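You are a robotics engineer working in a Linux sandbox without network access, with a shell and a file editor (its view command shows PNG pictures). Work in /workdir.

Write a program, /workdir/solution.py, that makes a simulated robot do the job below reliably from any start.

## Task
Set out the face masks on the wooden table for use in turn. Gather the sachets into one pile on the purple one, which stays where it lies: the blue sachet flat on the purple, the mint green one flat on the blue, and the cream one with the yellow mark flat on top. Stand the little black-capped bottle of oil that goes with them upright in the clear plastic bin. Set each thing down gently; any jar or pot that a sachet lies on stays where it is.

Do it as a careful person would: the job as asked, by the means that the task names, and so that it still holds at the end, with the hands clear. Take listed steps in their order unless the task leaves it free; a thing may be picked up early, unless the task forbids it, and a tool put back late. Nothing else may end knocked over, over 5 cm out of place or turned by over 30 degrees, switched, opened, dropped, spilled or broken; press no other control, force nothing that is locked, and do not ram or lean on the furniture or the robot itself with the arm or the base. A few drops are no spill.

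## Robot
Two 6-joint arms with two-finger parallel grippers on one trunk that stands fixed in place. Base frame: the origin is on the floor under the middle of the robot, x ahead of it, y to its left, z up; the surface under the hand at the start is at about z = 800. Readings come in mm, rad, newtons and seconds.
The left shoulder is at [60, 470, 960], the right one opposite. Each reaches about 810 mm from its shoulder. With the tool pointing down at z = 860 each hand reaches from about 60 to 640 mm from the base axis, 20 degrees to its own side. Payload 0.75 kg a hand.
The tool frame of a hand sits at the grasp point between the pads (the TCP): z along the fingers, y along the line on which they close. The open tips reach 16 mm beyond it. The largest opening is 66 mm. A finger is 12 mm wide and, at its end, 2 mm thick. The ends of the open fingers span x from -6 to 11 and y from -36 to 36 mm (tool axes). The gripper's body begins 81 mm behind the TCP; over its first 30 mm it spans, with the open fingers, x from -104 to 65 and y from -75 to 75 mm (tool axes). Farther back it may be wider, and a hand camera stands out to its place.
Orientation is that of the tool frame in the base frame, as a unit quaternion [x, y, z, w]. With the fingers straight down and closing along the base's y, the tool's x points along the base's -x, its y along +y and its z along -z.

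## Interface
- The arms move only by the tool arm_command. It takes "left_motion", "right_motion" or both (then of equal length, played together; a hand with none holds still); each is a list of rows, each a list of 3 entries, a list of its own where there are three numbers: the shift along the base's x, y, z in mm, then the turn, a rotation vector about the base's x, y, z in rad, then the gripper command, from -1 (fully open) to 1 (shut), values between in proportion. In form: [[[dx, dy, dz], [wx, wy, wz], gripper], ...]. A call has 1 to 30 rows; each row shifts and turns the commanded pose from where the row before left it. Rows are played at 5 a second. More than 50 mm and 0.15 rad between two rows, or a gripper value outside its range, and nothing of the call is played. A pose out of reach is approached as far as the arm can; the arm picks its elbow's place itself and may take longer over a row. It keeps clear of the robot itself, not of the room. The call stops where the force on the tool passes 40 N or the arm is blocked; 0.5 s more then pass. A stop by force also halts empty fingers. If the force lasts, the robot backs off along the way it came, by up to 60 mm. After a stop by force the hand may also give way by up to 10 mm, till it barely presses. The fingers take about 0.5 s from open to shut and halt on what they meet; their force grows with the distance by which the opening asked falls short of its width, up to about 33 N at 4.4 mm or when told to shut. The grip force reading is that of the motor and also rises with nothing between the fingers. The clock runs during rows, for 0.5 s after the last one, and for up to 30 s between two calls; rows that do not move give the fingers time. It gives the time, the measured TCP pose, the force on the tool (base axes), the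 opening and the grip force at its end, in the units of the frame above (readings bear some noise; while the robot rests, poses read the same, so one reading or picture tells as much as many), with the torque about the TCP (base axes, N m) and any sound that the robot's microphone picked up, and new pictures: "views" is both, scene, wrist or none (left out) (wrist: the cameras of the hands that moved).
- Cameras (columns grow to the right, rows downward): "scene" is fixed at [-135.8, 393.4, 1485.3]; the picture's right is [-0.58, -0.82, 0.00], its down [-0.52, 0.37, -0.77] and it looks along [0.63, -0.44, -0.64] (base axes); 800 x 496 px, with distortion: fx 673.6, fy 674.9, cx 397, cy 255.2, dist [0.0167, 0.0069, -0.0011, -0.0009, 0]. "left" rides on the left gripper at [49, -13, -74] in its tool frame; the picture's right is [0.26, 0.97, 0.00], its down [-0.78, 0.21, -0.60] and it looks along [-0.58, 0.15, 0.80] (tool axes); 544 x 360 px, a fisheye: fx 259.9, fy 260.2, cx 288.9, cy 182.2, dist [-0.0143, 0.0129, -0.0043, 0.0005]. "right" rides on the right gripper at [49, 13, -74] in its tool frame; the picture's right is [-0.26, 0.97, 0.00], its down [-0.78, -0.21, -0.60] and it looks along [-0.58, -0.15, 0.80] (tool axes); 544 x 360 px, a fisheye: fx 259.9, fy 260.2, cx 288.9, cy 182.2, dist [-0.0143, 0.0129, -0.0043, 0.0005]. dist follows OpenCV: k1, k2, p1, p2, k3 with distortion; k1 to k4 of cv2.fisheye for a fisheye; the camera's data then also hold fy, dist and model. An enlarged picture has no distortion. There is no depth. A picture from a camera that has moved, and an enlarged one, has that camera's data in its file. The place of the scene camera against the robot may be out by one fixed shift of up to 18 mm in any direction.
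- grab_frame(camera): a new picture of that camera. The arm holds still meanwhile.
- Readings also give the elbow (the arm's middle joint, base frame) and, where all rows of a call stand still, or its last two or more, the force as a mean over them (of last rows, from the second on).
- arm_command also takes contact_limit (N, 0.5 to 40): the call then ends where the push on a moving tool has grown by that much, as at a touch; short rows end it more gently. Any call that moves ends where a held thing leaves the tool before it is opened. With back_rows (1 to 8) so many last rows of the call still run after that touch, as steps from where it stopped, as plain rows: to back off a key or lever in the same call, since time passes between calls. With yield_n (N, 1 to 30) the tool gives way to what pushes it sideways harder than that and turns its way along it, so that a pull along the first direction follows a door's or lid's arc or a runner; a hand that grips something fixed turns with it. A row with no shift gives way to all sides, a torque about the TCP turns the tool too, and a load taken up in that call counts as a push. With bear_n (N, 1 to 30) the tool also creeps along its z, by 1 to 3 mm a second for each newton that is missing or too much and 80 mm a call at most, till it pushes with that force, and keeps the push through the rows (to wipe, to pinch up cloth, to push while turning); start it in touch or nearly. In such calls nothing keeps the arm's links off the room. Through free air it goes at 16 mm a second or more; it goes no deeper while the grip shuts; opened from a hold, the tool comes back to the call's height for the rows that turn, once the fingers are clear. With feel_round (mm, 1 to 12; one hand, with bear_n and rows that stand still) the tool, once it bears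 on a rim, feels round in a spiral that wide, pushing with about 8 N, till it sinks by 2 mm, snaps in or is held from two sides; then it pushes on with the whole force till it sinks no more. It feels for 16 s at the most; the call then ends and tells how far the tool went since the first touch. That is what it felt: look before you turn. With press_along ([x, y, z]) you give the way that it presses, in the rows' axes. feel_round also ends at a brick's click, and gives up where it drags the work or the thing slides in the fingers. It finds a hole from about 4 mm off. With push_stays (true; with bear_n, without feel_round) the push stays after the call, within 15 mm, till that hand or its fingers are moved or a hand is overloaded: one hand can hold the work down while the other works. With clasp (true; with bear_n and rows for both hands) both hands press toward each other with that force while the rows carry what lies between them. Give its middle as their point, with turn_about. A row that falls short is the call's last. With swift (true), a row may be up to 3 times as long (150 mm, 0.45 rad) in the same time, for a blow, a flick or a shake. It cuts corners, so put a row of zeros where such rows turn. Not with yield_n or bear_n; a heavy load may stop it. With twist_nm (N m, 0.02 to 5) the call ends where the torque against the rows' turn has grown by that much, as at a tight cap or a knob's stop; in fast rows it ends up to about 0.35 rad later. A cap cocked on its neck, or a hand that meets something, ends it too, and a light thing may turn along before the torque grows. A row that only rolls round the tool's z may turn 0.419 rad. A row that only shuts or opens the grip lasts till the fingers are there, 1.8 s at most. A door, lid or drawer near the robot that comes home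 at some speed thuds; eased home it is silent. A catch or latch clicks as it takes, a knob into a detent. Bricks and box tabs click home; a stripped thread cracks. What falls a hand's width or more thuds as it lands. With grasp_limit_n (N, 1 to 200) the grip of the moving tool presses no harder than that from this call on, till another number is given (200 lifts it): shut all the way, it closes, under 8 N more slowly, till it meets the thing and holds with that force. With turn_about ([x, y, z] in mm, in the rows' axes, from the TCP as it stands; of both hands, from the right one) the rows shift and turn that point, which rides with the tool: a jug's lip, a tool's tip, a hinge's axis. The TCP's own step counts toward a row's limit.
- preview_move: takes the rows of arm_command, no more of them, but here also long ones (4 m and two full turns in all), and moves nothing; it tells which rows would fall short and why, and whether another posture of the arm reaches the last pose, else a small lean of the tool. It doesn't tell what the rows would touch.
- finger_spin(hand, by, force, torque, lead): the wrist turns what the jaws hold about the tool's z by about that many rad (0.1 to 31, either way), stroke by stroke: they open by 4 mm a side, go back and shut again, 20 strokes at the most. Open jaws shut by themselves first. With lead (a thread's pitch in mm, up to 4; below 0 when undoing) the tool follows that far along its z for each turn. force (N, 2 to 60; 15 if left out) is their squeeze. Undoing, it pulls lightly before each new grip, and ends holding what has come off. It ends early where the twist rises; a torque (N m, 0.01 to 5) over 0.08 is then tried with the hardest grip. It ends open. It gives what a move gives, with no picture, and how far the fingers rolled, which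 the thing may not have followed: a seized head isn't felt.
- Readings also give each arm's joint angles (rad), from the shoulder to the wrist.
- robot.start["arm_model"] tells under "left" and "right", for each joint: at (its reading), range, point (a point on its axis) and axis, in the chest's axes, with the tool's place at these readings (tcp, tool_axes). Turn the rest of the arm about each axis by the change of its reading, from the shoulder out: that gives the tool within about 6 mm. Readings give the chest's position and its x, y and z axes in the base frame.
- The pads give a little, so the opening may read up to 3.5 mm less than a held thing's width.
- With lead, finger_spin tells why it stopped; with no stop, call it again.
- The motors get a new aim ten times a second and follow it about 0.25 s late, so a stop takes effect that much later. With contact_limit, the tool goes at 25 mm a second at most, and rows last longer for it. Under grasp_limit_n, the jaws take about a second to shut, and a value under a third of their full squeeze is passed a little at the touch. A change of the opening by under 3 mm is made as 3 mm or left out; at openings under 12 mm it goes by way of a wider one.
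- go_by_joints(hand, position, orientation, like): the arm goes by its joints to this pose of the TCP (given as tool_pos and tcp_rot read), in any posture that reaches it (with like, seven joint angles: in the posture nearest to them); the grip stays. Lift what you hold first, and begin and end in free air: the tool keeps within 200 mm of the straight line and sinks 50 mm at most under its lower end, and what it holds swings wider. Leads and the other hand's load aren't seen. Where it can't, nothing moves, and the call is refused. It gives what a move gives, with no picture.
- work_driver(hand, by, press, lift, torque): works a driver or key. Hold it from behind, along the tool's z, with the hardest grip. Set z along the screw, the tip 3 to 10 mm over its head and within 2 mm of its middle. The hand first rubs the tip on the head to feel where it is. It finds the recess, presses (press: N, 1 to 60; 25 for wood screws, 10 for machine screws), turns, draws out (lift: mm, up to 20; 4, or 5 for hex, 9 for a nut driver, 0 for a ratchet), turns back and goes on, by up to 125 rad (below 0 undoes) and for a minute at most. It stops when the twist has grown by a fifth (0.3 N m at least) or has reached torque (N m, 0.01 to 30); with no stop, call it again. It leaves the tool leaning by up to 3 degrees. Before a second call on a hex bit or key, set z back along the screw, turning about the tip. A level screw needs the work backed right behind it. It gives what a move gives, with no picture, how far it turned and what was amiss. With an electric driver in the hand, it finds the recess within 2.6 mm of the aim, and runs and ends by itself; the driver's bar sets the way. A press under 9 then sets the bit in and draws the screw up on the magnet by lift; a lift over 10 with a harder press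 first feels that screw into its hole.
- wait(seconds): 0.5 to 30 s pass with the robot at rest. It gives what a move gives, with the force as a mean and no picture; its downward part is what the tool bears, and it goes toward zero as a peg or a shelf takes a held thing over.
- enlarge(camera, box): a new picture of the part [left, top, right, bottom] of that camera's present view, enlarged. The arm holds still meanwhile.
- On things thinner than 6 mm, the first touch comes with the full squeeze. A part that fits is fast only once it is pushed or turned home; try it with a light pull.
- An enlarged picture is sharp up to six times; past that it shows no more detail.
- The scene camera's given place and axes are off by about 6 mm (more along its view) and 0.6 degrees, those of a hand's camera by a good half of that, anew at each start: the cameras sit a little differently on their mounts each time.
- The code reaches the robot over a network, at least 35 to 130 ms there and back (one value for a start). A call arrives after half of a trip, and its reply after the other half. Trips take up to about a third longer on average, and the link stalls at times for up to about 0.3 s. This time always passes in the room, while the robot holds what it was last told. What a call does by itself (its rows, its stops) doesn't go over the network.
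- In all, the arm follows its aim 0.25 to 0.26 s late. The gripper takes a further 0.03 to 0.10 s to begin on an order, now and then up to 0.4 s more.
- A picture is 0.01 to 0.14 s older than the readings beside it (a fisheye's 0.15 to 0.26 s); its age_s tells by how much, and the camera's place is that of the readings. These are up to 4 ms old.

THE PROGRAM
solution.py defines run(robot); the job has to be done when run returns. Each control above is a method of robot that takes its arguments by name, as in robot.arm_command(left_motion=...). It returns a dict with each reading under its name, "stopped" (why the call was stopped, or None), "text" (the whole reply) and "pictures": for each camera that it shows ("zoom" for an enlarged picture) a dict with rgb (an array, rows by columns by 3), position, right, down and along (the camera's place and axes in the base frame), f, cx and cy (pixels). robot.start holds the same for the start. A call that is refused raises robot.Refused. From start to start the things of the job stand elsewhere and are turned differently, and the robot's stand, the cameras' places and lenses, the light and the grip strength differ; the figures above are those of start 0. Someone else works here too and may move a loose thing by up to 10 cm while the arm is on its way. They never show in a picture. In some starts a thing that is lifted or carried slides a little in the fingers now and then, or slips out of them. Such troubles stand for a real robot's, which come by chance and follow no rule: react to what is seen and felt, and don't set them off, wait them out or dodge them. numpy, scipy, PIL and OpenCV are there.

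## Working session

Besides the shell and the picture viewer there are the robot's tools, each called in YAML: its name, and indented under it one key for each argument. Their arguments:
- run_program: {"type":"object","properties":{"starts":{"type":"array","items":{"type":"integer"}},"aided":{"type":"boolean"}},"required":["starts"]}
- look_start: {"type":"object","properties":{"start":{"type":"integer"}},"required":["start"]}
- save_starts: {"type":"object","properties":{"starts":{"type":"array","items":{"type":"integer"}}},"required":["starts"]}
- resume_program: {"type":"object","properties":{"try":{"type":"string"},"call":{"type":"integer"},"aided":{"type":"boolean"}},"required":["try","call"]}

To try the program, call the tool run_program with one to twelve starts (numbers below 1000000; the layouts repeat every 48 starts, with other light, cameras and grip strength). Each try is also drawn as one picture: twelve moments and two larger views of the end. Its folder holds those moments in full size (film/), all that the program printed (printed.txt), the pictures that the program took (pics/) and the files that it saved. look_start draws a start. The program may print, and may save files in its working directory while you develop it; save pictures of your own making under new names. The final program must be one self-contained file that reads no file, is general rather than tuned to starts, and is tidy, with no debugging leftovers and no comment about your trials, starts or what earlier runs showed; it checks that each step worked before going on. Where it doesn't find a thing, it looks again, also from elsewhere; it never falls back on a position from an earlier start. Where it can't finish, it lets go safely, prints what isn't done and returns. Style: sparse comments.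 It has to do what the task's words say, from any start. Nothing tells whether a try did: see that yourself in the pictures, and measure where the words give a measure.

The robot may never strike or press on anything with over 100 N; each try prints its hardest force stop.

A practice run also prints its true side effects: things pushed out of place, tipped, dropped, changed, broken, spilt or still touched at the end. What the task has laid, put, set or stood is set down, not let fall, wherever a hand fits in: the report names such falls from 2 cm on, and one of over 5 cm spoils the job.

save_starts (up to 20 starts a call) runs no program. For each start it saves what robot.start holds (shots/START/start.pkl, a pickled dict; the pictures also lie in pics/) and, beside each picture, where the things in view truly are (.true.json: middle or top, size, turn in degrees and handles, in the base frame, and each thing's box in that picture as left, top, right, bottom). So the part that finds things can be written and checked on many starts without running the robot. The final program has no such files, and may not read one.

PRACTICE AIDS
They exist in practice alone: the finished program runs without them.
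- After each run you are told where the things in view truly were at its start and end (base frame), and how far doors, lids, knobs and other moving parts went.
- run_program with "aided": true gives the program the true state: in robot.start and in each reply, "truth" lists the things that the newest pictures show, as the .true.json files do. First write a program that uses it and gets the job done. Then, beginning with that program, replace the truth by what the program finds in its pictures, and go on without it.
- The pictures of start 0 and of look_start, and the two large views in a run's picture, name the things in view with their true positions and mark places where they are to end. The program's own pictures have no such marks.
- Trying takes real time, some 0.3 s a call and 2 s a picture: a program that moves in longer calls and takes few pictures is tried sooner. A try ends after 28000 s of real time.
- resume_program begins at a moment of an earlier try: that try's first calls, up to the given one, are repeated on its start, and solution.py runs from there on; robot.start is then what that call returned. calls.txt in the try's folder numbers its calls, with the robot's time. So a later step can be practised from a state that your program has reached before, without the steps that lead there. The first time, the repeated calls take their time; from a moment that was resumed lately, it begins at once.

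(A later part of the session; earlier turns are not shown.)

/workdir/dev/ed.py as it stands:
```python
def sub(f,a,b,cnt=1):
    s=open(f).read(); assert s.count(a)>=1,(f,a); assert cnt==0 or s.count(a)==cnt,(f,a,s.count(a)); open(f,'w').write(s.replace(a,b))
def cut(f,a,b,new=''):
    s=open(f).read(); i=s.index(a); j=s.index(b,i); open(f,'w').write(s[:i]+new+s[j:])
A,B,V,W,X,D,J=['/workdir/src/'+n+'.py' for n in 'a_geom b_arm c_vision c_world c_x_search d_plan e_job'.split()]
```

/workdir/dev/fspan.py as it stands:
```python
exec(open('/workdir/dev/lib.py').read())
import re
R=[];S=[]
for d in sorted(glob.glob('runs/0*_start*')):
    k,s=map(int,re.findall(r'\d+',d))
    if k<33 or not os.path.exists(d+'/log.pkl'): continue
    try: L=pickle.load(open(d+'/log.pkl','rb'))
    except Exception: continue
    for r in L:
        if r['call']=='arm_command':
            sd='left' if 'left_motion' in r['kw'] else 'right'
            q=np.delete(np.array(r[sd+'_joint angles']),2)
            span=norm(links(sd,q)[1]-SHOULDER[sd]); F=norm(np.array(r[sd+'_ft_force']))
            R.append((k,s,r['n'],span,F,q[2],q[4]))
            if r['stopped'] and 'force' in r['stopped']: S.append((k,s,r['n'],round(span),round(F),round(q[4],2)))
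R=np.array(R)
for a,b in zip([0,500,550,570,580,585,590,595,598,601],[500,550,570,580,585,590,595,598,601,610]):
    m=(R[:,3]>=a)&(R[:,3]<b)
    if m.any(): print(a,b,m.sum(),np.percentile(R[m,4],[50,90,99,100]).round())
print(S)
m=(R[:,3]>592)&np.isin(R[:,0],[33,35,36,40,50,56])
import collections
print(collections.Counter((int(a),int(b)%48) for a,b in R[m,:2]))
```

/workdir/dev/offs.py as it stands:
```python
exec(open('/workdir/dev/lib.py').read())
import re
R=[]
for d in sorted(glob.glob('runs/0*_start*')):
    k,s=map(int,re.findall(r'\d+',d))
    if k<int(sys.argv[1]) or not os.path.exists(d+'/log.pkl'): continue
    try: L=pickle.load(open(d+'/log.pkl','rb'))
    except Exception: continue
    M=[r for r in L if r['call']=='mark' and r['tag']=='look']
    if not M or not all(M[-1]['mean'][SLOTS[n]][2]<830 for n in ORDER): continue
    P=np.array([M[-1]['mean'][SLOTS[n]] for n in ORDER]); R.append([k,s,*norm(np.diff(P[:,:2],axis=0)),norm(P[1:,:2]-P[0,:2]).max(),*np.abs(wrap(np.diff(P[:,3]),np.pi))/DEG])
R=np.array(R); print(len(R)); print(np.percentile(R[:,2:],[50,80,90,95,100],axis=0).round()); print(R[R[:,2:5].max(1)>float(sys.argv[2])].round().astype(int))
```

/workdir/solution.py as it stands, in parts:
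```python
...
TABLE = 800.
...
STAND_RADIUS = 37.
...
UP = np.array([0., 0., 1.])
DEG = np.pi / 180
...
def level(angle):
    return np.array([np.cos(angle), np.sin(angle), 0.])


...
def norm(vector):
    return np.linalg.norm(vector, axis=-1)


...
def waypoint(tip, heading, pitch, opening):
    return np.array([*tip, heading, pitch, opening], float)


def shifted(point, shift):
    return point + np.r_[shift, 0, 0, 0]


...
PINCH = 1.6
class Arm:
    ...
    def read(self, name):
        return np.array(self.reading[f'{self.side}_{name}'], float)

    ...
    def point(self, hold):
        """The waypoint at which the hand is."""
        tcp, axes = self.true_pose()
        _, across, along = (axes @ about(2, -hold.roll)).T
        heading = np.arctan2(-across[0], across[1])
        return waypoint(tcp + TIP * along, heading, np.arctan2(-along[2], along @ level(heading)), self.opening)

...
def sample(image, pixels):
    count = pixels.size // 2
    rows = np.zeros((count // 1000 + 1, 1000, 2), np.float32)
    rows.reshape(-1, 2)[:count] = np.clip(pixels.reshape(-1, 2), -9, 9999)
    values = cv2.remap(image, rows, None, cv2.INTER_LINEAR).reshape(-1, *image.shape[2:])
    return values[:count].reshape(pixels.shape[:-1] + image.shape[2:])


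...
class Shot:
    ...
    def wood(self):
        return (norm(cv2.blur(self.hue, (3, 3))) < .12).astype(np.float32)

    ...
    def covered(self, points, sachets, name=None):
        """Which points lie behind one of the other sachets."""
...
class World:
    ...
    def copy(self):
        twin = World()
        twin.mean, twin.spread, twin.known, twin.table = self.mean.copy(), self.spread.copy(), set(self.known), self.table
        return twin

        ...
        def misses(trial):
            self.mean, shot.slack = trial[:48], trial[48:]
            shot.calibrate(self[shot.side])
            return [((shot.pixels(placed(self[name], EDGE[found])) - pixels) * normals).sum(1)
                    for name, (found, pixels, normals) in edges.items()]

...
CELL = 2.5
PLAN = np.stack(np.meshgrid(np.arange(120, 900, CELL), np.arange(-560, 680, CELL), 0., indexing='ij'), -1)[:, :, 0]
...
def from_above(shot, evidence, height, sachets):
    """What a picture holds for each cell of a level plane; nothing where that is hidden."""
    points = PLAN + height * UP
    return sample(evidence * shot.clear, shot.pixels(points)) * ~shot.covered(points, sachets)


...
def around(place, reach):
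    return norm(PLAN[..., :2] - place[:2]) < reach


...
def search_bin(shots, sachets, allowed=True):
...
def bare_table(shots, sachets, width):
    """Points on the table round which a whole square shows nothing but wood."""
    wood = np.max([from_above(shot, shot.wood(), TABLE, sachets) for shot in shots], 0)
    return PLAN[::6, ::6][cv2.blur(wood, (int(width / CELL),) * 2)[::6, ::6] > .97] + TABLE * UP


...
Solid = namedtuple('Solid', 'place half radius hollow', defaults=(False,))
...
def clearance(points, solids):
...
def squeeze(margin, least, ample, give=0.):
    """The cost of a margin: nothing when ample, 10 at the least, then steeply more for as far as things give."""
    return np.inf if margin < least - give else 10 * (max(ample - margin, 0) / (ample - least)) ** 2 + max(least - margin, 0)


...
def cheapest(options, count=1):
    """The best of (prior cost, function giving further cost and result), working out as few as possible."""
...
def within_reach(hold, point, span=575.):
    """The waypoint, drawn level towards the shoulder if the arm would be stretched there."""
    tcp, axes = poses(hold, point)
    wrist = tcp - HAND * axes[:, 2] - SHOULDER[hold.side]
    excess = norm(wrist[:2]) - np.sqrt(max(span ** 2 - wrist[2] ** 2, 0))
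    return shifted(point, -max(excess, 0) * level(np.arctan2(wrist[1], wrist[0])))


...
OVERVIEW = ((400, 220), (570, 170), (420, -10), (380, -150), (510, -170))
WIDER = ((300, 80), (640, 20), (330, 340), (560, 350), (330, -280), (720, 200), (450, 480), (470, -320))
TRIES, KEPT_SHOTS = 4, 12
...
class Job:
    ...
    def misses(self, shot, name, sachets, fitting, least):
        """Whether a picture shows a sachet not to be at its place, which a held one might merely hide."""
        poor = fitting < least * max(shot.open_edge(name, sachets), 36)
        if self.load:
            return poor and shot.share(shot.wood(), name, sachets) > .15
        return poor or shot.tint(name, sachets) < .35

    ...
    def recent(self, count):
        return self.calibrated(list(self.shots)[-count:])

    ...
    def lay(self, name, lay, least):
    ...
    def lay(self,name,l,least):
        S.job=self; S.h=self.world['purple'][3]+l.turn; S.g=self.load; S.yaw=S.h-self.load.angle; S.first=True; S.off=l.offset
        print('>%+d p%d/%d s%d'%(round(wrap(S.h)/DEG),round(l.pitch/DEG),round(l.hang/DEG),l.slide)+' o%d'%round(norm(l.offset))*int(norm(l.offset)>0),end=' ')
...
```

View /workdir/runs/056_start5088/film.png

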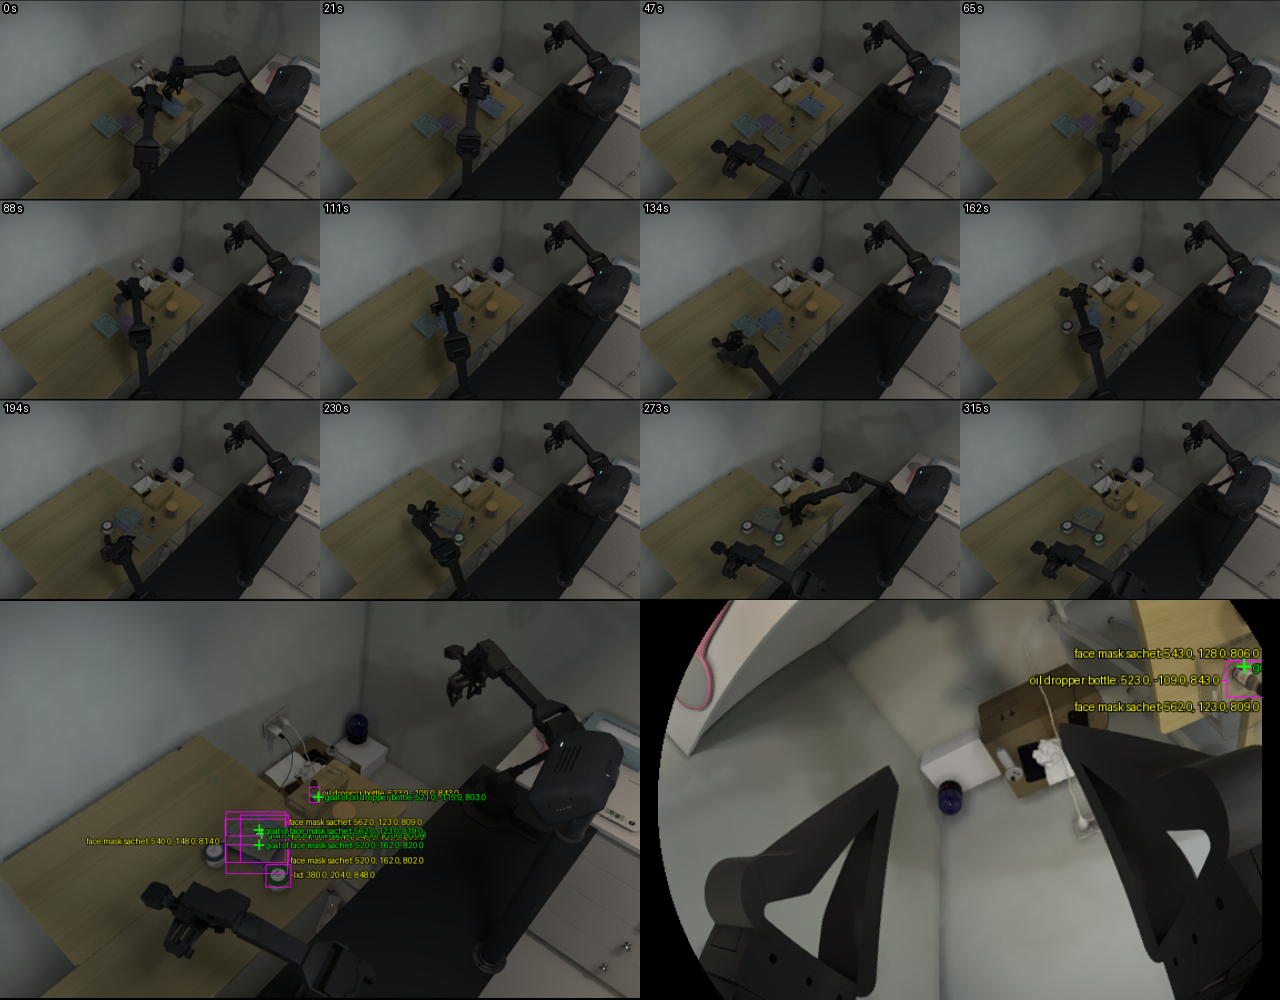

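```bash
cd /workdir; export OMP_NUM_THREADS=1 OPENBLAS_NUM_THREADS=1; python dev/offs.py 33 22; grep -n "nudge" -r dev/src_0*/ | head; cat dev/spy_nudge.py | tail -20; time python dev/tplan.py > /tmp/plan0.txt; cat /tmp/plan0.txt
```

```text
100
[[10.  8.  5. 12. 31. 44.  7.]
 [21. 13. 10. 24. 55. 74. 25.]
 [28. 17. 14. 31. 67. 80. 39.]
 [36. 18. 16. 36. 85. 84. 51.]
 [56. 24. 33. 57. 90. 88. 67.]]
[[  33  144   25   11   14   25   40   49   25]
 [  33  148   33   13   10   33   30   53    9]
 [  33  150   22   13    3   22   44   32   17]
 [  33  165   31   17   14   31   87   68   22]
 [  33  173   23   10    9   23   55   65   13]
 [  33  190   39    4   11   39   16    8    8]
 [  35  195   37   16    9   37    6   10   11]
 [  35  200   27   15    7   27   21    9    5]
 [  35  202   28   18    9   28   53   58    1]
 [  35  206   28   11   11   28   34   57    3]
 [  35  208   26   12   10   26   64    2    4]
 [  35  209   27   19    6   27   53   55    0]
 [  36  192   36   10   14   36   89   80   25]
 [  36  240   28   16    4   35   41   40    0]
 [  40  320   36   17   16   36   45   16    1]
 [  47   45   56   13   28   56    3   45    2]
 [  48   23   10   11   23   25   25   19   51]
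 [  50  337   18   24   17   32   24   75    3]
 [  50  340   37   15   10   37   18   45   11]
 [  50  346   28   20   10   28   52   57    0]
 [  50  377   23    8    6   23    8   80    5]
 [  56 5088   41   18   33   57   85   87   12]]
dev/src_022/d_plan.py:267:    """Waypoints that nudge the top sachet with the shut fingertips, and where that leaves it."""
dev/src_030/d_plan.py:273:    """Waypoints that nudge the top sachet with the shut fingertips, and where that leaves it."""


_c=Job.centre
def _centre(self,name):
    def tr():
        T=sorted({tuple(map(int,t['centre'])) for t in TAP.truth or [] if t['name']=='face mask sachet' and 'centre' in t and t['centre'][2]<830},key=lambda c:c[2]); return T
    print('\nbefore',(self.world[name]-self.world['purple'])[:2].round(),tr(),'#%d'%TAP.n,end=' ')
    _c(self,name)
    print('\nafter',(self.world[name]-self.world['purple'])[:2].round(),tr(),'#%d'%TAP.n,end=' ')
Job.centre=_centre
_pn=plan_nudge
def plan_nudge(*a):
    r=_pn(*a); print('N',r and (r.hold.side[0],round(r.heading/DEG),round(r.pitch/DEG),r.back),end=' '); return r
 0 | lu f102 h -78 p20/70 >  +6 a78 p67/68 s 0 c71 o32 | lu f102 h -78 p20/70 > -74 a 2 p57/68 s 0 c33 o20 | lu f102 h -78 p20/70 > -74 a 2 p38/68 s 0 c4 22s
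 1 | ru f 90 h +90 p20/70 > +27 a15 p47/48 s45 c17 | lu f 90 h -90 p20/70 > -69 a81 p47/48 s 0 c9 | lu f 90 h -90 p20/70 > -69 a81 p38/39 s 0 c7 17s
 2 | lu f102 h -78 p20/70 >  +6 a83 p67/68 s 0 c31 o12 | lu f114 h -66 p20/70 > -64 a 1 p57/58 s 0 c11 | lu f 90 h -90 p20/70 > -64 a25 p38/68 s 0 c4 22s
 3 | lu f102 h -78 p20/70 >  +4 a16 p67/68 s 0 c22 | lu f 90 h -90 p20/70 >  +4 a 4 p57/58 s 0 c9 | lu f 90 h -90 p20/70 >  -6 a14 p57/58 s 0 c5 19s
 4 | lu f102 h -78 p20/70 >  -2 a25 p47/48 s 0 c29 o20 | lu f102 h -78 p20/70 > -62 a35 p38/39 s 0 c12 | lu f 90 h -90 p20/70 > -52 a13 p47/48 s 0 c3 12s
 5 | ru f 90 h +90 p20/70 > +37 a41 p47/48 s 0 c11 | lu f 90 h -90 p20/70 > -12 a 8 p57/58 s 0 c9 | lu f 90 h -90 p20/70 > -12 a 8 p57/58 s 0 c5 16s
 6 | ld f  0 h  +0 p20/70 > +39 a46 p57/58 s 0 c28 o12 | lu f114 h -66 p20/70 > -71 a 2 p38/68 s 0 c12 o12 | lu f 90 h -90 p20/70 > -71 a26 p38/68 s 0 c3 24s
 7 | ru f102 h+102 p20/70 > +30 a18 p67/68 s 0 c20 o12 | lu f 90 h -90 p20/70 > -86 a86 p57/58 s 0 c9 | lu f 90 h -90 p20/70 > -26 a26 p57/58 s 0 c7 26s
 8 | lu f102 h -78 p20/70 >  +0 a28 p57/58 s 0 c18 | lu f 90 h -90 p20/70 >  +0 a16 p57/58 s 0 c9 | lu f 90 h -90 p20/70 > -10 a26 p57/58 s 0 c7 21s
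 9 | ld f144 h -36 p20/70 >  -9 a 1 p57/58 s 0 c27 | lu f 78 h-102 p34/70 > -79 a 5 p47/48 s 0 c10 | lu f 90 h -90 p20/70 > -69 a 7 p38/39 s 0 c2 18s
10 | lu f102 h -78 p20/70 >  -8 a60 p57/58 s 0 c21 | lu f102 h -78 p20/70 > -68 a60 p47/48 s 0 c11 | lu f 90 h -90 p20/70 > -68 a72 p38/39 s 0 c7 18s
11 | lu f102 h -78 p20/70 > -49 a 8 p57/58 s 0 c21 | lu f102 h -78 p20/70 > -59 a 2 p47/48 s 0 c8 o12 | lu f 90 h -90 p20/70 > -59 a10 p38/39 s 0 c2 13s
12 | ld f144 h -36 p20/70 >  -3 a51 p47/48 s 0 c29 o12 | lu f 90 h -90 p20/70 >  -3 a 3 p57/58 s 0 c18 o12 | lu f 90 h -90 p20/70 > -13 a 7 p57/58 s 0 c5 19s
13 | lu f102 h -78 p20/70 > -81 a65 p38/39 s 0 c11 | lu f 90 h -90 p20/70 > -51 a23 p57/58 s 0 c6 | lu f 90 h -90 p20/70 > -61 a33 p38/39 s 0 c6 14s
14 | lu f102 h -78 p20/70 >  -6 a48 p57/58 s 0 c22 | lu f 90 h -90 p20/70 > -76 a74 p57/58 s 0 c10 | lu f 90 h -90 p20/70 > -66 a84 p38/39 s 0 c7 17s
15 | rd f  0 h  +0 p20/70 > +57 a36 p47/48 s 0 c17 | lu f 90 h -90 p20/70 > -63 a 6 p57/58 s 0 c4 | lu f 90 h -90 p20/70 > -63 a 6 p38/39 s 0 c3 13s
16 | lu f102 h -78 p20/70 > -50 a74 p57/58 s 0 c22 | lu f 90 h -90 p20/70 > -70 a66 p38/39 s 0 c7 | lu f 90 h -90 p20/70 > -70 a66 p38/39 s 0 c7 16s
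17 | ru f 90 h +90 p20/70 > +38 a48 p57/58 s20 c18 o12 | lu f 90 h -90 p20/70 > -11 a 1 p57/58 s 0 c9 | lu f 90 h -90 p20/70 > -11 a 1 p57/58 s 0 c5 23s
18 | lu f102 h -78 p20/70 > -14 a61 p47/48 s 0 c16 o12 | lu f 90 h -90 p20/70 > -64 a23 p47/48 s 0 c5 | lu f 90 h -90 p20/70 > -64 a23 p47/48 s 0 c5 14s
19 | rd f  0 h  +0 p20/70 >  +2 a34 p38/39 s 0 c10 | lu f 90 h -90 p20/70 > -34 a20 p47/48 s 0 c8 | lu f 90 h -90 p20/70 > -34 a20 p47/48 s 0 c8 14s
20 | ru f 90 h +90 p20/70 > +26 a59 p47/48 s 0 c9 | lu f 90 h -90 p20/70 > -52 a19 p57/58 s 0 c7 | lu f 90 h -90 p20/70 > -22 a11 p47/48 s 0 c3 14s
21 | ld f  0 h  +0 p20/70 >  -7 a21 p47/48 s 0 c29 o20 | lu f102 h -78 p20/70 > -97 a 9 p57/58 s 0 c12 | lu f 90 h -90 p20/70 > -97 a21 p57/58 s 0 c6 18s
22 | ld f166 h -14 p16/70 > +11 a 7 p38/39 s 0 c21 | lu f 90 h -90 p20/70 > -39 a19 p57/58 s 0 c9 | lu f 90 h -90 p20/70 > -19 a39 p47/48 s 0 c7 17s
23 | ru f 90 h +90 p20/70 > +34 a82 p47/48 s20 c14 | lu f 90 h -90 p20/70 > -50 a 2 p47/48 s 0 c10 | lu f 90 h -90 p20/70 > -20 a28 p47/48 s 0 c5 16s
24 | ru f 90 h +90 p24/70 > +68 a 6 p38/39 s 0 c8 o12 | lu f 90 h -90 p20/70 > -48 a70 p57/58 s 0 c10 | lu f 90 h -90 p20/70 > -48 a70 p57/58 s 0 c9 19s
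25 | ru f 90 h +90 p20/70 > +14 a15 p47/48 s20 c18 | lu f 90 h -90 p20/70 > -71 a70 p38/39 s 0 c8 | lu f 90 h -90 p20/70 > -21 a20 p47/48 s 0 c6 15s
26 | lu f102 h -78 p20/70 > -39 a 5 p67/68 s 0 c14 | lu f 90 h -90 p20/70 > -59 a 3 p47/48 s 0 c2 | lu f 90 h -90 p20/70 > -59 a 3 p38/39 s 0 c2 10s
27 | ld f  0 h  +0 p20/70 >  -2 a64 p38/39 s 0 c14 | lu f 90 h -90 p20/70 > -12 a36 p47/48 s20 c11 | lu f 90 h -90 p20/70 > -12 a36 p47/48 s20 c11 16s
28 | ru f 90 h +90 p20/70 > +13 a61 p47/48 s 0 c9 | ru f 78 h +78 p20/70 > +13 a49 p47/48 s 0 c10 | ru f 78 h +78 p34/70 > +13 a49 p47/48 s 0 c25 12s
29 | ru f 90 h +90 p20/70 > +34 a10 p38/39 s45 c30 | lu f102 h -78 p20/70 > -66 a58 p38/39 s 0 c12 | lu f 90 h -90 p20/70 > -66 a70 p38/39 s 0 c7 13s
30 | ru f 90 h +90 p20/70 > +13 a63 p57/58 s 0 c10 | lu f 90 h -90 p20/70 > -66 a38 p38/39 s 0 c6 | lu f 90 h -90 p20/70 > -66 a38 p38/39 s 0 c6 11s
31 | ru f102 h+102 p20/70 > +21 a32 p47/48 s 0 c9 | ru f 78 h +78 p20/70 > +21 a 8 p47/48 s 0 c5 | lu f 90 h -90 p20/70 > -34 a75 p47/48 s 0 c12 12s
32 | lu f102 h -78 p20/70 > -15 a38 p47/48 s 0 c19 o12 | lu f 90 h -90 p20/70 > -65 a76 p38/39 s 0 c7 | lu f 90 h -90 p20/70 > -65 a76 p38/39 s 0 c7 15s
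33 | ld f166 h -14 p20/70 >  +5 a15 p38/39 s20 c26 | lu f 90 h -90 p20/70 > -35 a21 p47/48 s 0 c12 | lu f 90 h -90 p20/70 > -25 a31 p47/48 s 0 c9 15s
34 | lu f102 h -78 p20/70 > -50 a 9 p57/58 s 0 c24 o12 | lu f102 h -78 p20/70 > -70 a29 p38/39 s 0 c9 | lu f 90 h -90 p20/70 > -60 a 7 p38/39 s 0 c2 11s
35 | rd f  0 h  +0 p20/70 > +18 a23 p57/58 s 0 c11 | lu f 90 h -90 p20/70 >-109 a14 p38/39 s 0 c3 | lu f 78 h-102 p20/70 >-109 a 2 p38/39 s 0 c3 9s
36 | ld f  0 h  +0 p20/70 >  +7 a25 p57/68 s 0 c15 o12 | lu f 90 h -90 p20/70 >-103 a 5 p47/68 s 0 c6 | lu f 90 h -90 p20/70 >-103 a 5 p47/48 s 0 c6 29s
37 | lu f102 h -78 p20/70 > -17 a43 p47/48 s 0 c19 | lu f 90 h -90 p20/70 > -57 a71 p38/39 s 0 c8 | lu f 90 h -90 p20/70 > -57 a71 p38/39 s 0 c8 16s
38 | lu f102 h -78 p20/70 > -46 a 6 p57/58 s 0 c17 | lu f 90 h -90 p20/70 > -56 a 4 p57/58 s 0 c5 | lu f 90 h -90 p20/70 > -56 a 4 p38/39 s 0 c2 9s
39 | ru f 90 h +90 p20/70 > +37 a90 p47/48 s20 c19 o12 | lu f 90 h -90 p20/70 > -50 a 3 p57/58 s 0 c6 | lu f 90 h -90 p20/70 > -50 a 3 p57/58 s 0 c5 15s
40 | ru f 90 h +90 p20/70 > +85 a 5 p38/39 s 0 c7 o13 | ru f 78 h +78 p20/70 > +15 a53 p47/48 s 0 c10 | ru f 78 h +78 p34/70 > +15 a53 p47/48 s 0 c25 11s
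41 | ru f 90 h +90 p20/70 > +31 a 7 p47/48 s 0 c7 | lu f 90 h -90 p20/70 > -52 a90 p47/48 s20 c15 | lu f 90 h -90 p20/70 > -32 a70 p47/48 s20 c13 15s
42 | lu f102 h -78 p20/70 > -64 a11 p47/48 s 0 c7 | lu f 90 h -90 p20/70 > -74 a13 p38/39 s 0 c3 | lu f 90 h -90 p20/70 > -74 a13 p38/39 s 0 c3 6s
43 | lu f102 h -78 p20/70 >  +3 a19 p57/58 s 0 c21 o13 | lu f102 h -78 p20/70 > -57 a79 p47/48 s 0 c13 | lu f 90 h -90 p20/70 >  -7 a17 p47/48 s 0 c4 13s
44 | lu f102 h -78 p20/70 >  -1 a17 p47/48 s 0 c27 | lu f102 h -78 p20/70 > -51 a67 p47/48 s 0 c16 | lu f 90 h -90 p20/70 > -11 a15 p47/48 s 0 c4 12s
45 | ru f 90 h +90 p20/70 > +26 a 1 p38/39 s20 c18 | lu f 90 h -90 p20/70 > -37 a62 p57/58 s 0 c11 | lu f 90 h -90 p20/70 > -17 a42 p47/48 s 0 c7 19s
46 | lu f102 h -78 p20/70 >  -1 a13 p57/58 s 0 c24 o20 | lu f 90 h -90 p20/70 > -61 a61 p57/58 s 0 c10 | lu f 90 h -90 p20/70 >  -1 a 1 p57/58 s 0 c4 16s
47 | ld f  0 h  +0 p20/70 > +59 a33 p57/68 s 0 c12 | lu f 90 h -90 p20/70 > -71 a 7 p38/68 s 0 c1 | lu f 90 h -90 p20/70 > -61 a 3 p38/68 s 0 c0 10s
real	6m31.706s
user	12m21.567s
sys	0m0.171s
```

```bash
cd /workdir; grep -n -A42 "^Nudge\|^def nudge_way" dev/src_030/d_plan.py | head -70; grep -n -A32 "def centre" dev/src_030/e_job.py; grep -l "before" runs/*/printed.txt | head -20
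```

```text
runs/045_start148/printed.txt
runs/045_start165/printed.txt
runs/045_start190/printed.txt
runs/045_start192/printed.txt
runs/045_start202/printed.txt
runs/046_start148/printed.txt
runs/046_start190/printed.txt
runs/046_start192/printed.txt
runs/046_start202/printed.txt
```

```bash
cd /workdir; for f in runs/045_*/printed.txt runs/046_*/printed.txt; do echo "== $f"; cat $f; echo; done; sed -n 262,310p dev/src_030/d_plan.py; grep -n "nudge\|push" dev/src_030/e_job.py dev/src_039/*.py dev/src_047/*.py | head -20
```

```text
== runs/045_start148/printed.txt
views 5
bl lu f102 p20 w2.0/2 w1.6/1 >-2 p47/48 s0 o20 (6 -4 t6)  = Job(robot).do()
  File "solution.py", line 1618, in <lambda>
    Job.do=lambda self: [self.attempt(self.survey),self.attempt(self.stack,'blue')][:0]
                                                   ~~~~~~~~~~~~^^^^^^^^^^^^^^^^^^^
  File "solution.py", line 1535, in attempt
    step(*arguments)
    ~~~~^^^^^^^^^^^^
  File "solution.py", line 1428, in stack
    self.centre(name)
    ~~~~~~~~~~~^^^^^^
  File "solution.py", line 1609, in _centre
    print('\nbefore',(self.world[name]-self.world['purple'])[:2].round(),tr(),'#%d'%TAP.n,end=' ')
                                                                         ~~^^
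  File "solution.py", line 1608, in tr
    T=sorted({tuple(t['centre'])+(t['yaw'],) for t in TAP.truth or [] if t['name']=='face mask sachet' and 'centre' in t and t['centre'][2]<830},key=lambda c:c[2]); return T
                                  ~^^^^^^^
KeyError: 'yaw'

M223
== runs/045_start165/printed.txt
views 5
bl ru f90 p20 w1.7/0 w2.0/1 >+41 p38/39 s20 o12 (-9 0 t0)  = Job(robot).do()
  File "solution.py", line 1618, in <lambda>
    Job.do=lambda self: [self.attempt(self.survey),self.attempt(self.stack,'blue')][:0]
                                                   ~~~~~~~~~~~~^^^^^^^^^^^^^^^^^^^
  File "solution.py", line 1535, in attempt
    step(*arguments)
    ~~~~^^^^^^^^^^^^
  File "solution.py", line 1428, in stack
    self.centre(name)
    ~~~~~~~~~~~^^^^^^
  File "solution.py", line 1609, in _centre
    print('\nbefore',(self.world[name]-self.world['purple'])[:2].round(),tr(),'#%d'%TAP.n,end=' ')
                                                                         ~~^^
  File "solution.py", line 1608, in tr
    T=sorted({tuple(t['centre'])+(t['yaw'],) for t in TAP.truth or [] if t['name']=='face mask sachet' and 'centre' in t and t['centre'][2]<830},key=lambda c:c[2]); return T
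                                  ~^^^^^^^
KeyError: 'yaw'

M222
== runs/045_start190/printed.txt
views 5
bl lu f102 p20 w1.9/1 w1.8/2 >-1 p57/58 s0 o20 (10 -3 t7)  = Job(robot).do()
  File "solution.py", line 1618, in <lambda>
    Job.do=lambda self: [self.attempt(self.survey),self.attempt(self.stack,'blue')][:0]
                                                   ~~~~~~~~~~~~^^^^^^^^^^^^^^^^^^^
  File "solution.py", line 1535, in attempt
    step(*arguments)
    ~~~~^^^^^^^^^^^^
  File "solution.py", line 1428, in stack
    self.centre(name)
    ~~~~~~~~~~~^^^^^^
  File "solution.py", line 1609, in _centre
    print('\nbefore',(self.world[name]-self.world['purple'])[:2].round(),tr(),'#%d'%TAP.n,end=' ')
                                                                         ~~^^
  File "solution.py", line 1608, in tr
    T=sorted({tuple(t['centre'])+(t['yaw'],) for t in TAP.truth or [] if t['name']=='face mask sachet' and 'centre' in t and t['centre'][2]<830},key=lambda c:c[2]); return T
                                  ~^^^^^^^
KeyError: 'yaw'

M223
== runs/045_start192/printed.txt
views 5
bl ld f0 p20 w1.7/1 Tnan >+46 p67/68 s45 o20 (6 -1 t2)  = Job(robot).do()
  File "solution.py", line 1618, in <lambda>
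    Job.do=lambda self: [self.attempt(self.survey),self.attempt(self.stack,'blue')][:0]
                                                   ~~~~~~~~~~~~^^^^^^^^^^^^^^^^^^^
  File "solution.py", line 1535, in attempt
    step(*arguments)
    ~~~~^^^^^^^^^^^^
  File "solution.py", line 1428, in stack
    self.centre(name)
    ~~~~~~~~~~~^^^^^^
  File "solution.py", line 1609, in _centre
    print('\nbefore',(self.world[name]-self.world['purple'])[:2].round(),tr(),'#%d'%TAP.n,end=' ')
                                                                         ~~^^
  File "solution.py", line 1608, in tr
    T=sorted({tuple(t['centre'])+(t['yaw'],) for t in TAP.truth or [] if t['name']=='face mask sachet' and 'centre' in t and t['centre'][2]<830},key=lambda c:c[2]); return T
                                  ~^^^^^^^
KeyError: 'yaw'

M223
== runs/045_start202/printed.txt
views 5
bl lu f102 p20 w2.1/2 w1.8/1 >-8 p57/58 s0 o12 (10 -5 t6)  = Job(robot).do()
  File "solution.py", line 1618, in <lambda>
    Job.do=lambda self: [self.attempt(self.survey),self.attempt(self.stack,'blue')][:0]
                                                   ~~~~~~~~~~~~^^^^^^^^^^^^^^^^^^^
  File "solution.py", line 1535, in attempt
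    step(*arguments)
    ~~~~^^^^^^^^^^^^
  File "solution.py", line 1428, in stack
    self.centre(name)
    ~~~~~~~~~~~^^^^^^
  File "solution.py", line 1609, in _centre
    print('\nbefore',(self.world[name]-self.world['purple'])[:2].round(),tr(),'#%d'%TAP.n,end=' ')
                                                                         ~~^^
  File "solution.py", line 1608, in tr
    T=sorted({tuple(t['centre'])+(t['yaw'],) for t in TAP.truth or [] if t['name']=='face mask sachet' and 'centre' in t and t['centre'][2]<830},key=lambda c:c[2]); return T
                                  ~^^^^^^^
KeyError: 'yaw'

M223
== runs/046_start148/printed.txt
views 5
bl lu f102 p20 w2.0/2 w1.6/1 >-2 p47/48 s0 o20 (0 -7 t3) 
before [ 14. -22.] [(615, 119, 802), (628, 97, 807)] #57 N ('l', -53, 65, 30) (-14 9 t2) 
after [ 0. -5.] [(604, 136, 803), (616, 114, 806)] #68 Done: the sachets are piled and the bottle stands in the bin.
M235
== runs/046_start190/printed.txt
views 5
bl lu f102 p20 w1.8/0 w1.9/4 >-1 p57/58 s0 o20 (9 3 t10) 
before [ 23. -11.] [(578, 159, 802), (601, 148, 806)] #59 N ('l', -31, 65, 0) (-12 13 t10) 
after [ 2. -1.] [(556, 169, 803), (579, 158, 808)] #68 Done: the sachets are piled and the bottle stands in the bin.
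M235
== runs/046_start192/printed.txt
views 5
bl ld f0 p20 w1.7/1 Tnan >+46 p67/68 s45 o20 (8 1 t3) 
before [23. -1.] [(520, 162, 802), (543, 161, 807)] #51 N ('l', -13, 80, 0) (-6 17 t5) 
after [2. 0.] [(498, 162, 803), (522, 162, 806)] #60 Done: the sachets are piled and the bottle stands in the bin.
M234
== runs/046_start202/printed.txt
views 5
bl lu f102 p20 w2.1/2 w1.8/1 >-8 p57/58 s0 o12 (9 -5 t5) 
before [21. -7.] [(610, 174, 802), (631, 167, 807)] #55 N ('l', -28, 65, 0) (-8 -3 t6) 
after [ 4. -2.] [(593, 178, 803), (614, 172, 807)] #66 Done: the sachets are piled and the bottle stands in the bin.
M235
    share = shares[max(np.cumprod(free).sum() - 3, 0)]
    return point, normal, share * motion, place + share * np.r_[shift, spin[2]]


def lead(push, normal, height):
    """How far the shut fingers stand out against a normal, up to a height above their tips."""
    skin = TIP_SKIN @ poses(push.hold, waypoint(np.zeros(3), push.heading, push.pitch, 0))[1].T
    return (-skin @ normal)[skin[:, 2] < height].max(initial=0)


def push_way(push, place, goal, beneath):
    """Waypoints that nudge the top sachet with the shut fingertips, and where that leaves it."""
    point, normal, motion, outcome = stroke(push.index, place, goal, beneath)
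    tip = waypoint([*point[:2], TABLE + 3.5 + 6 * np.cos(push.pitch)], push.heading, push.pitch, 0)
    touch = lead(push, normal, max(place[2] + 1.5 - tip[2], 1))
    start, end = shifted(tip, (touch + 9) * normal), shifted(tip, (touch - 2) * normal + motion)
    return np.array([within_reach(push.hold, shifted(start, 160 * UP)), shifted(start, 45 * UP), start, end, shifted(end, 8 * normal),
                     shifted(end, 10 * normal + 40 * UP), within_reach(push.hold, shifted(start, 160 * UP))]), outcome


def plan_push(place, goal, beneath, solids):
    def work_out(push):
        return way_cost(push.hold, push_way(push, place, goal, beneath)[0], solids) / 2, push

    options = []
    for index in range(0, len(EDGE), 2):
        point, normal, _, outcome = stroke(index, place, goal, beneath)
        miss = norm((outcome - goal)[:2])
        if miss < norm((place - goal)[:2]) - 5:
            for side, pitch, aside in product(SHOULDER, (85, 72, 60, 50), (0, 35, -35, 70, -70)):
                push = Push(Hold(side, 0), bearing(side, point) + aside * DEG, pitch * DEG, index)
                overhang = (lead(push, normal, 18) - lead(push, normal, 3)) / 15
                prior = miss + 25 * abs(outcome[3] - place[3]) + (85 - pitch) / 12 + abs(aside) / 40 + 10 * overhang
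                if overhang < .62:
                    options.append((prior, lambda push=push: work_out(push)))
    found = cheapest(options)
    return found[0][1] if found else None


Reach = namedtuple('Reach', 'hold heading pitch offset')
ON_THE_SPOT = np.zeros((1, 3))
IN_THE_BIN = np.array([[x, y, 0.] for x in (0, -25, 25, -50, 50) for y in (0, -25, 25)])


def bottle_way(reach, place, slanted=False):
    """Waypoints down, or along the fingers, to where they are round a bottle standing at an offset from a place."""
    along = level(reach.heading) * np.cos(reach.pitch) - UP * np.sin(reach.pitch)
    height = 28 + 12 * np.cos(reach.pitch)
    grip = waypoint(placed(place, reach.offset) + height * UP + TIP * along, reach.heading, reach.pitch, 58)
dev/src_030/e_job.py:243:        for pushes in range(5):
dev/src_030/e_job.py:247:            push = plan_push(place, goal, beneath, self.solids()) if miss > NEAT and pushes < (2 if miss < 24 else 4) else None
dev/src_030/e_job.py:248:            if push is None:
dev/src_030/e_job.py:250:            arm = self.begin(push.hold, push_way(push, *situation())[0][0])
dev/src_030/e_job.py:253:                way = push_way(push, *situation())[0]
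dev/src_030/e_job.py:254:                arm.go(push.hold, way[1:4] if step else way[:2], 3 if step else 10, exact=not step)
dev/src_030/e_job.py:255:            self.world.put(name, push_way(push, *situation())[1], [8, 8, 1, .1])
dev/src_030/e_job.py:258:            arm.go(push.hold, way[3:], 8)
```

```bash
cd /workdir; export OMP_NUM_THREADS=1 OPENBLAS_NUM_THREADS=1; cat >> dev/fspan.py <<'E'
m=(R[:,4]>33.5)&np.isin(R[:,0],[33,35,36,40,50,56])
print(R[m][:,:5].round().astype(int))
m=(R[:,3]>590)&np.isin(R[:,0],[33,35,36,40,50,56])
print(R[m][:,:5].round().astype(int))
E
python dev/fspan.py | tail -60
```

```text
0 500 6304 [12. 18. 22. 28.]
500 550 4288 [12. 24. 27. 31.]
550 570 1763 [21. 27. 30. 32.]
570 580 1101 [26. 31. 32. 35.]
580 585 143 [28. 32. 34. 34.]
585 590 82 [30. 34. 35. 35.]
590 595 21 [32. 34. 37. 38.]
595 598 13 [31. 37. 38. 38.]
598 601 2 [32. 35. 36. 36.]
601 610 9 [11. 27. 32. 32.]
[(43, 30, 231, 484, 3, np.float64(1.11)), (44, 47, 237, 560, 7, np.float64(1.28)), (57, 5039, 83, 595, 31, np.float64(1.32)), (57, 5039, 90, 595, 34, np.float64(1.31)), (57, 5039, 97, 596, 36, np.float64(1.31))]
Counter({(35, 10): 4, (36, 0): 3, (36, 43): 1, (40, 26): 1, (40, 36): 1})
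[[ 33 173 130 586  35]
 [ 35 202  92 584  34]
 [ 36 235 202 589  35]
 [ 36 240 431 593  34]
 [ 36 240 480 593  34]
 [ 50 346  94 584  34]]
[[ 33 150  41 591  29]
 [ 35 202 248 596  20]
 [ 35 202 249 596   9]
 [ 35 202 250 606   5]
 [ 35 202 251 603  32]
 [ 36 235 218 597  11]
 [ 36 240 431 593  34]
 [ 36 240 480 593  34]
 [ 36 240 529 594  33]
 [ 36 248 136 590  29]
 [ 40 314 205 596  28]
 [ 40 324 172 597  27]
 [ 50 346 215 592  12]]
```

```bash
cd /workdir; cp -r src dev/src_057; cat src/[a-y]_*.py > solution.py; python -m pyflakes solution.py 2>&1 | head -3; python - <<'E'
import ast,re,collections
s=open('/workdir/solution.py').read(); t=ast.parse(s)
names=collections.Counter(re.findall(r'[A-Za-z_]\w*',s))
defs=set()
for n in ast.walk(t):
    if isinstance(n,(ast.FunctionDef,ast.ClassDef)): defs.add(n.name)
    if isinstance(n,ast.Name) and isinstance(n.ctx,ast.Store): defs.add(n.id)
    if isinstance(n,ast.Attribute) and isinstance(n.ctx,ast.Store): defs.add(n.attr)
    if isinstance(n,ast.alias): defs.add(n.asname or n.name)
print('once:',[d for d in defs if names[d]<2])
for f in ast.walk(t):
    if isinstance(f,ast.FunctionDef):
        st={n.id for n in ast.walk(f) if isinstance(n,ast.Name) and isinstance(n.ctx,ast.Store)}|{a.arg for a in f.args.args}
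        ld={n.id for n in ast.walk(f) if isinstance(n,ast.Name) and isinstance(n.ctx,ast.Load)}
        if st-ld-{'_','self'}: print(f.name,st-ld-{'_'})
L=s.split('\n'); print(len(L),sum(len(l)>120 for l in L),max(map(len,L)))
E
for f in src/*.py; do awk -v f=$f 'length>120{print substr(f,5,3)":"NR": "$0}' $f; done
```

```text
python3.13: No module named pyflakes
once: ['run', '__getitem__']
1567 22 138
c_v:11:     x, y, z = np.moveaxis((points - camera['position']) @ np.c_[camera['right'], camera['down'], camera['along']], -1, 0)
c_v:112:         return cv2.morphologyEx(1 - self.wood(), cv2.MORPH_CLOSE, cv2.getStructuringElement(cv2.MORPH_ELLIPSE, (13, 13)))
c_w:36:         twin.mean, twin.spread, twin.known, twin.table = self.mean.copy(), self.spread.copy(), set(self.known), self.table
c_w:74:                 slope[used] = [(np.concatenate(misses(values + step)) - miss) / 1e-5 for step in np.eye(54)[used] * 1e-5]
c_x:26:         votes += sample(shot.clear, pixels) * (np.maximum(sample(shot.wood(), pixels), shot.covered(points, sachets)) - .45)
c_x:33:     return from_above(shot, evidence, height, world.sachets) * sample(world.table, (behind - PLAN[0, 0])[..., 1::-1] / CELL)
d_p:36:     return Solid(np.array([centre[0], centre[1], TABLE + height / 2, 0.]), np.array([radius, radius, height / 2]), radius)
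d_p:66:     return np.inf if margin < least - give else 10 * (max(ample - margin, 0) / (ample - least)) ** 2 + max(least - margin, 0)
d_p:78:         cost += max(squeeze(clearance(part, solids), 4, ample, give) for part, give in ((body, 0), (forearm, 0), (fingers, 7)))
d_p:157:         return waypoint(place[:3] + ahead * (forward - back) + UP * rise + across * opening / 2, heading, grasp.pitch, opening)
d_p:168:     tipped = waypoint(pinch + UP * .7 * (back + grasp.draw + STAND_RADIUS) + ahead * 14, heading, grasp.pitch + 16 * DEG, PINCH)
d_p:171:     return np.array([within_reach(grasp.hold, shifted(entry[0], UP * 130 - ahead * 25)), shifted(entry[0], UP * 60 - ahead * 8),
d_p:180:     return np.array([held, shifted(held, 1.3 * draw - 6 * UP), shifted(first[2], 1.2 * draw), shifted(second[1], draw), *second[1:]])
d_p:200:         return waypoint(far - ahead * (short + length * np.cos(slope)) + UP * length * np.sin(slope), heading, pitch, PINCH)
d_p:213:     return np.array([last, loose, drawn, shifted(drawn, UP * 70 - ahead * 15), within_reach(hold, shifted(drawn, UP * 150 - ahead * 20))])
d_p:244:             found = cheapest([(slide / 4.5 + 1.5 * (hang < 60 * DEG), partial(arc, lay._replace(hang=hang, slide=slide)))
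e_j:81:                 again = any(norm((eye - shot.eye)[:2]) > 100 and norm((old - found)[:3]) < 10 for eye, old in self.sightings[name])
e_j:136:             points = [np.r_[spot - 40 * level(heading)[:2], here[2], heading, here[4:]] for heading in ahead + np.arange(-2, 3) * .7]
e_j:191:         spots = [guess[:2], guess[:2], *(guess[:2] + 60 * level(2.1 * step)[:2] for step in range(3)), *OVERVIEW, *WIDER[:4]]
e_j:214:             last, place = self.world['bin'], search_bin(self.recent(3), self.world.sachets, around(self.world['bin'], 140))[1]
e_j:405:         here, spots = self.arms[grasp.hold.side].point(grasp.hold), bare_table(self.recent(KEPT_SHOTS), self.world.sachets, 150)
e_j:459:     print('Not done: ' + '; '.join(undone) if undone else 'Done: the sachets are piled and the bottle stands in the bin.')
```

```bash
cd /workdir; python - <<'E'
exec(open('dev/ed.py').read())
sub(V,"""    x, y, z = np.moveaxis((points - camera['position']) @ np.c_[camera['right'], camera['down'], camera['along']], -1, 0)
""","""    axes = np.c_[camera['right'], camera['down'], camera['along']]
    x, y, z = np.moveaxis((points - camera['position']) @ axes, -1, 0)
""")
sub(V,"""        return cv2.morphologyEx(1 - self.wood(), cv2.MORPH_CLOSE, cv2.getStructuringElement(cv2.MORPH_ELLIPSE, (13, 13)))
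""","""        kernel = cv2.getStructuringElement(cv2.MORPH_ELLIPSE, (13, 13))
        return cv2.morphologyEx(1 - self.wood(), cv2.MORPH_CLOSE, kernel)
""")
sub(W,"""        twin.mean, twin.spread, twin.known, twin.table = self.mean.copy(), self.spread.copy(), set(self.known), self.table
""","""        twin.mean, twin.spread = self.mean.copy(), self.spread.copy()
        twin.known, twin.table = set(self.known), self.table
""")
sub(W,"""                slope[used] = [(np.concatenate(misses(values + step)) - miss) / 1e-5 for step in np.eye(54)[used] * 1e-5]
""","""                slope[used] = [(np.concatenate(misses(values + step)) - miss) / 1e-5
                               for step in np.eye(54)[used] * 1e-5]
""")
sub(X,"""        votes += sample(shot.clear, pixels) * (np.maximum(sample(shot.wood(), pixels), shot.covered(points, sachets)) - .45)
""","""        table = np.maximum(sample(shot.wood(), pixels), shot.covered(points, sachets))
        votes += sample(shot.clear, pixels) * (table - .45)
""")
sub(X,"""    return from_above(shot, evidence, height, world.sachets) * sample(world.table, (behind - PLAN[0, 0])[..., 1::-1] / CELL)
""","""    cells = (behind - PLAN[0, 0])[..., 1::-1] / CELL
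    return from_above(shot, evidence, height, world.sachets) * sample(world.table, cells)
""")
sub(D,"""    return Solid(np.array([centre[0], centre[1], TABLE + height / 2, 0.]), np.array([radius, radius, height / 2]), radius)
""","""    return Solid(np.r_[centre[:2], TABLE + height / 2, 0.], np.array([radius, radius, height / 2]), radius)
""")
sub(D,"""    return np.inf if margin < least - give else 10 * (max(ample - margin, 0) / (ample - least)) ** 2 + max(least - margin, 0)
""","""    if margin < least - give:
        return np.inf
    return 10 * (max(ample - margin, 0) / (ample - least)) ** 2 + max(least - margin, 0)
""")
sub(D,"""        cost += max(squeeze(clearance(part, solids), 4, ample, give) for part, give in ((body, 0), (forearm, 0), (fingers, 7)))
""","""        cost += max(squeeze(clearance(part, solids), 4, ample, give)
                    for part, give in ((body, 0), (forearm, 0), (fingers, 7)))
""")
sub(D,"""        return waypoint(place[:3] + ahead * (forward - back) + UP * rise + across * opening / 2, heading, grasp.pitch, opening)
""","""        tip = place[:3] + ahead * (forward - back) + UP * rise
        return waypoint(tip + across * opening / 2, heading, grasp.pitch, opening)
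""")
sub(D,"""    tipped = waypoint(pinch + UP * .7 * (back + grasp.draw + STAND_RADIUS) + ahead * 14, heading, grasp.pitch + 16 * DEG, PINCH)
""","""    rise = .7 * (back + grasp.draw + STAND_RADIUS)
    tipped = waypoint(pinch + UP * rise + ahead * 14, heading, grasp.pitch + 16 * DEG, PINCH)
""")
sub(D,"""    return np.array([within_reach(grasp.hold, shifted(entry[0], UP * 130 - ahead * 25)), shifted(entry[0], UP * 60 - ahead * 8),
                     *entry, tipped, within_reach(grasp.hold, hanging), within_reach(grasp.hold, high)])
""","""    above = within_reach(grasp.hold, shifted(entry[0], UP * 130 - ahead * 25))
    return np.array([above, shifted(entry[0], UP * 60 - ahead * 8), *entry, tipped,
                     within_reach(grasp.hold, hanging), within_reach(grasp.hold, high)])
""")
sub(D,"""    return np.array([held, shifted(held, 1.3 * draw - 6 * UP), shifted(first[2], 1.2 * draw), shifted(second[1], draw), *second[1:]])
""","""    return np.array([held, shifted(held, 1.3 * draw - 6 * UP), shifted(first[2], 1.2 * draw),
                     shifted(second[1], draw), *second[1:]])
""")
sub(D,"""        return waypoint(far - ahead * (short + length * np.cos(slope)) + UP * length * np.sin(slope), heading, pitch, PINCH)
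""","""        tip = far - ahead * (short + length * np.cos(slope)) + UP * length * np.sin(slope)
        return waypoint(tip, heading, pitch, PINCH)
""")
sub(D,"""    return np.array([last, loose, drawn, shifted(drawn, UP * 70 - ahead * 15), within_reach(hold, shifted(drawn, UP * 150 - ahead * 20))])
""","""    return np.array([last, loose, drawn, shifted(drawn, UP * 70 - ahead * 15),
                     within_reach(hold, shifted(drawn, UP * 150 - ahead * 20))])
""")
sub(D,"""            found = cheapest([(slide / 4.5 + 1.5 * (hang < 60 * DEG), partial(arc, lay._replace(hang=hang, slide=slide)))
""","""            found = cheapest([(slide / 4.5 + 1.5 * (hang < 60 * DEG),
                               partial(arc, lay._replace(hang=hang, slide=slide)))
""")
sub(J,"""                again = any(norm((eye - shot.eye)[:2]) > 100 and norm((old - found)[:3]) < 10 for eye, old in self.sightings[name])
""","""                again = any(norm((eye - shot.eye)[:2]) > 100 and norm((old - found)[:3]) < 10
                            for eye, old in self.sightings[name])
""")
sub(J,"""            points = [np.r_[spot - 40 * level(heading)[:2], here[2], heading, here[4:]] for heading in ahead + np.arange(-2, 3) * .7]
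""","""            points = [np.r_[spot - 40 * level(heading)[:2], here[2], heading, here[4:]]
                      for heading in ahead + np.arange(-2, 3) * .7]
""")
sub(J,"""        spots = [guess[:2], guess[:2], *(guess[:2] + 60 * level(2.1 * step)[:2] for step in range(3)), *OVERVIEW, *WIDER[:4]]
        for attempt, spot in enumerate(spots):
""","""        near = [guess[:2]] * 2 + [guess[:2] + 60 * level(2.1 * step)[:2] for step in range(3)]
        for attempt, spot in enumerate([*near, *OVERVIEW, *WIDER[:4]]):
""")
sub(J,"""            last, place = self.world['bin'], search_bin(self.recent(3), self.world.sachets, around(self.world['bin'], 140))[1]
""","""            last = self.world['bin']
            place = search_bin(self.recent(3), self.world.sachets, around(last, 140))[1]
""")
sub(J,"""        here, spots = self.arms[grasp.hold.side].point(grasp.hold), bare_table(self.recent(KEPT_SHOTS), self.world.sachets, 150)
""","""        here = self.arms[grasp.hold.side].point(grasp.hold)
        spots = bare_table(self.recent(KEPT_SHOTS), self.world.sachets, 150)
""")
sub(J,"""    print('Not done: ' + '; '.join(undone) if undone else 'Done: the sachets are piled and the bottle stands in the bin.')
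""","""    if undone:
        print('Not done:', '; '.join(undone))
    else:
        print('Done: the sachets are piled and the bottle stands in the bin.')
""")
E
cat src/[a-y]_*.py > solution.py; python -m py_compile solution.py; awk 'length>120' solution.py | wc -l; grep -n "TAP\|pickle\|open(\|truth" solution.py; python - <<'E'
print([384+i for i in (0,4,41,42,45,47,46,21,10,3,32,29)])
print(5039%48)
E
grep -n "def cylinder" -A2 solution.py; grep -n "cylinder(" solution.py; md5sum solution.py
```

```text
0
[384, 388, 425, 426, 429, 431, 430, 405, 394, 387, 416, 413]
47
760:def cylinder(centre, radius, height):
761-    return Solid(np.r_[centre[:2], TABLE + height / 2, 0.], np.array([radius, radius, height / 2]), radius)
762-
760:def cylinder(centre, radius, height):
765:    return cylinder(place, STAND_RADIUS, place[2] - SACHET[2] - TABLE)
1150:            solids.append(cylinder(world['bottle'], BOTTLE_RADIUS, BOTTLE_HEIGHT))
057ab91ab19d7754216eb4e8a4af6717  solution.py
```

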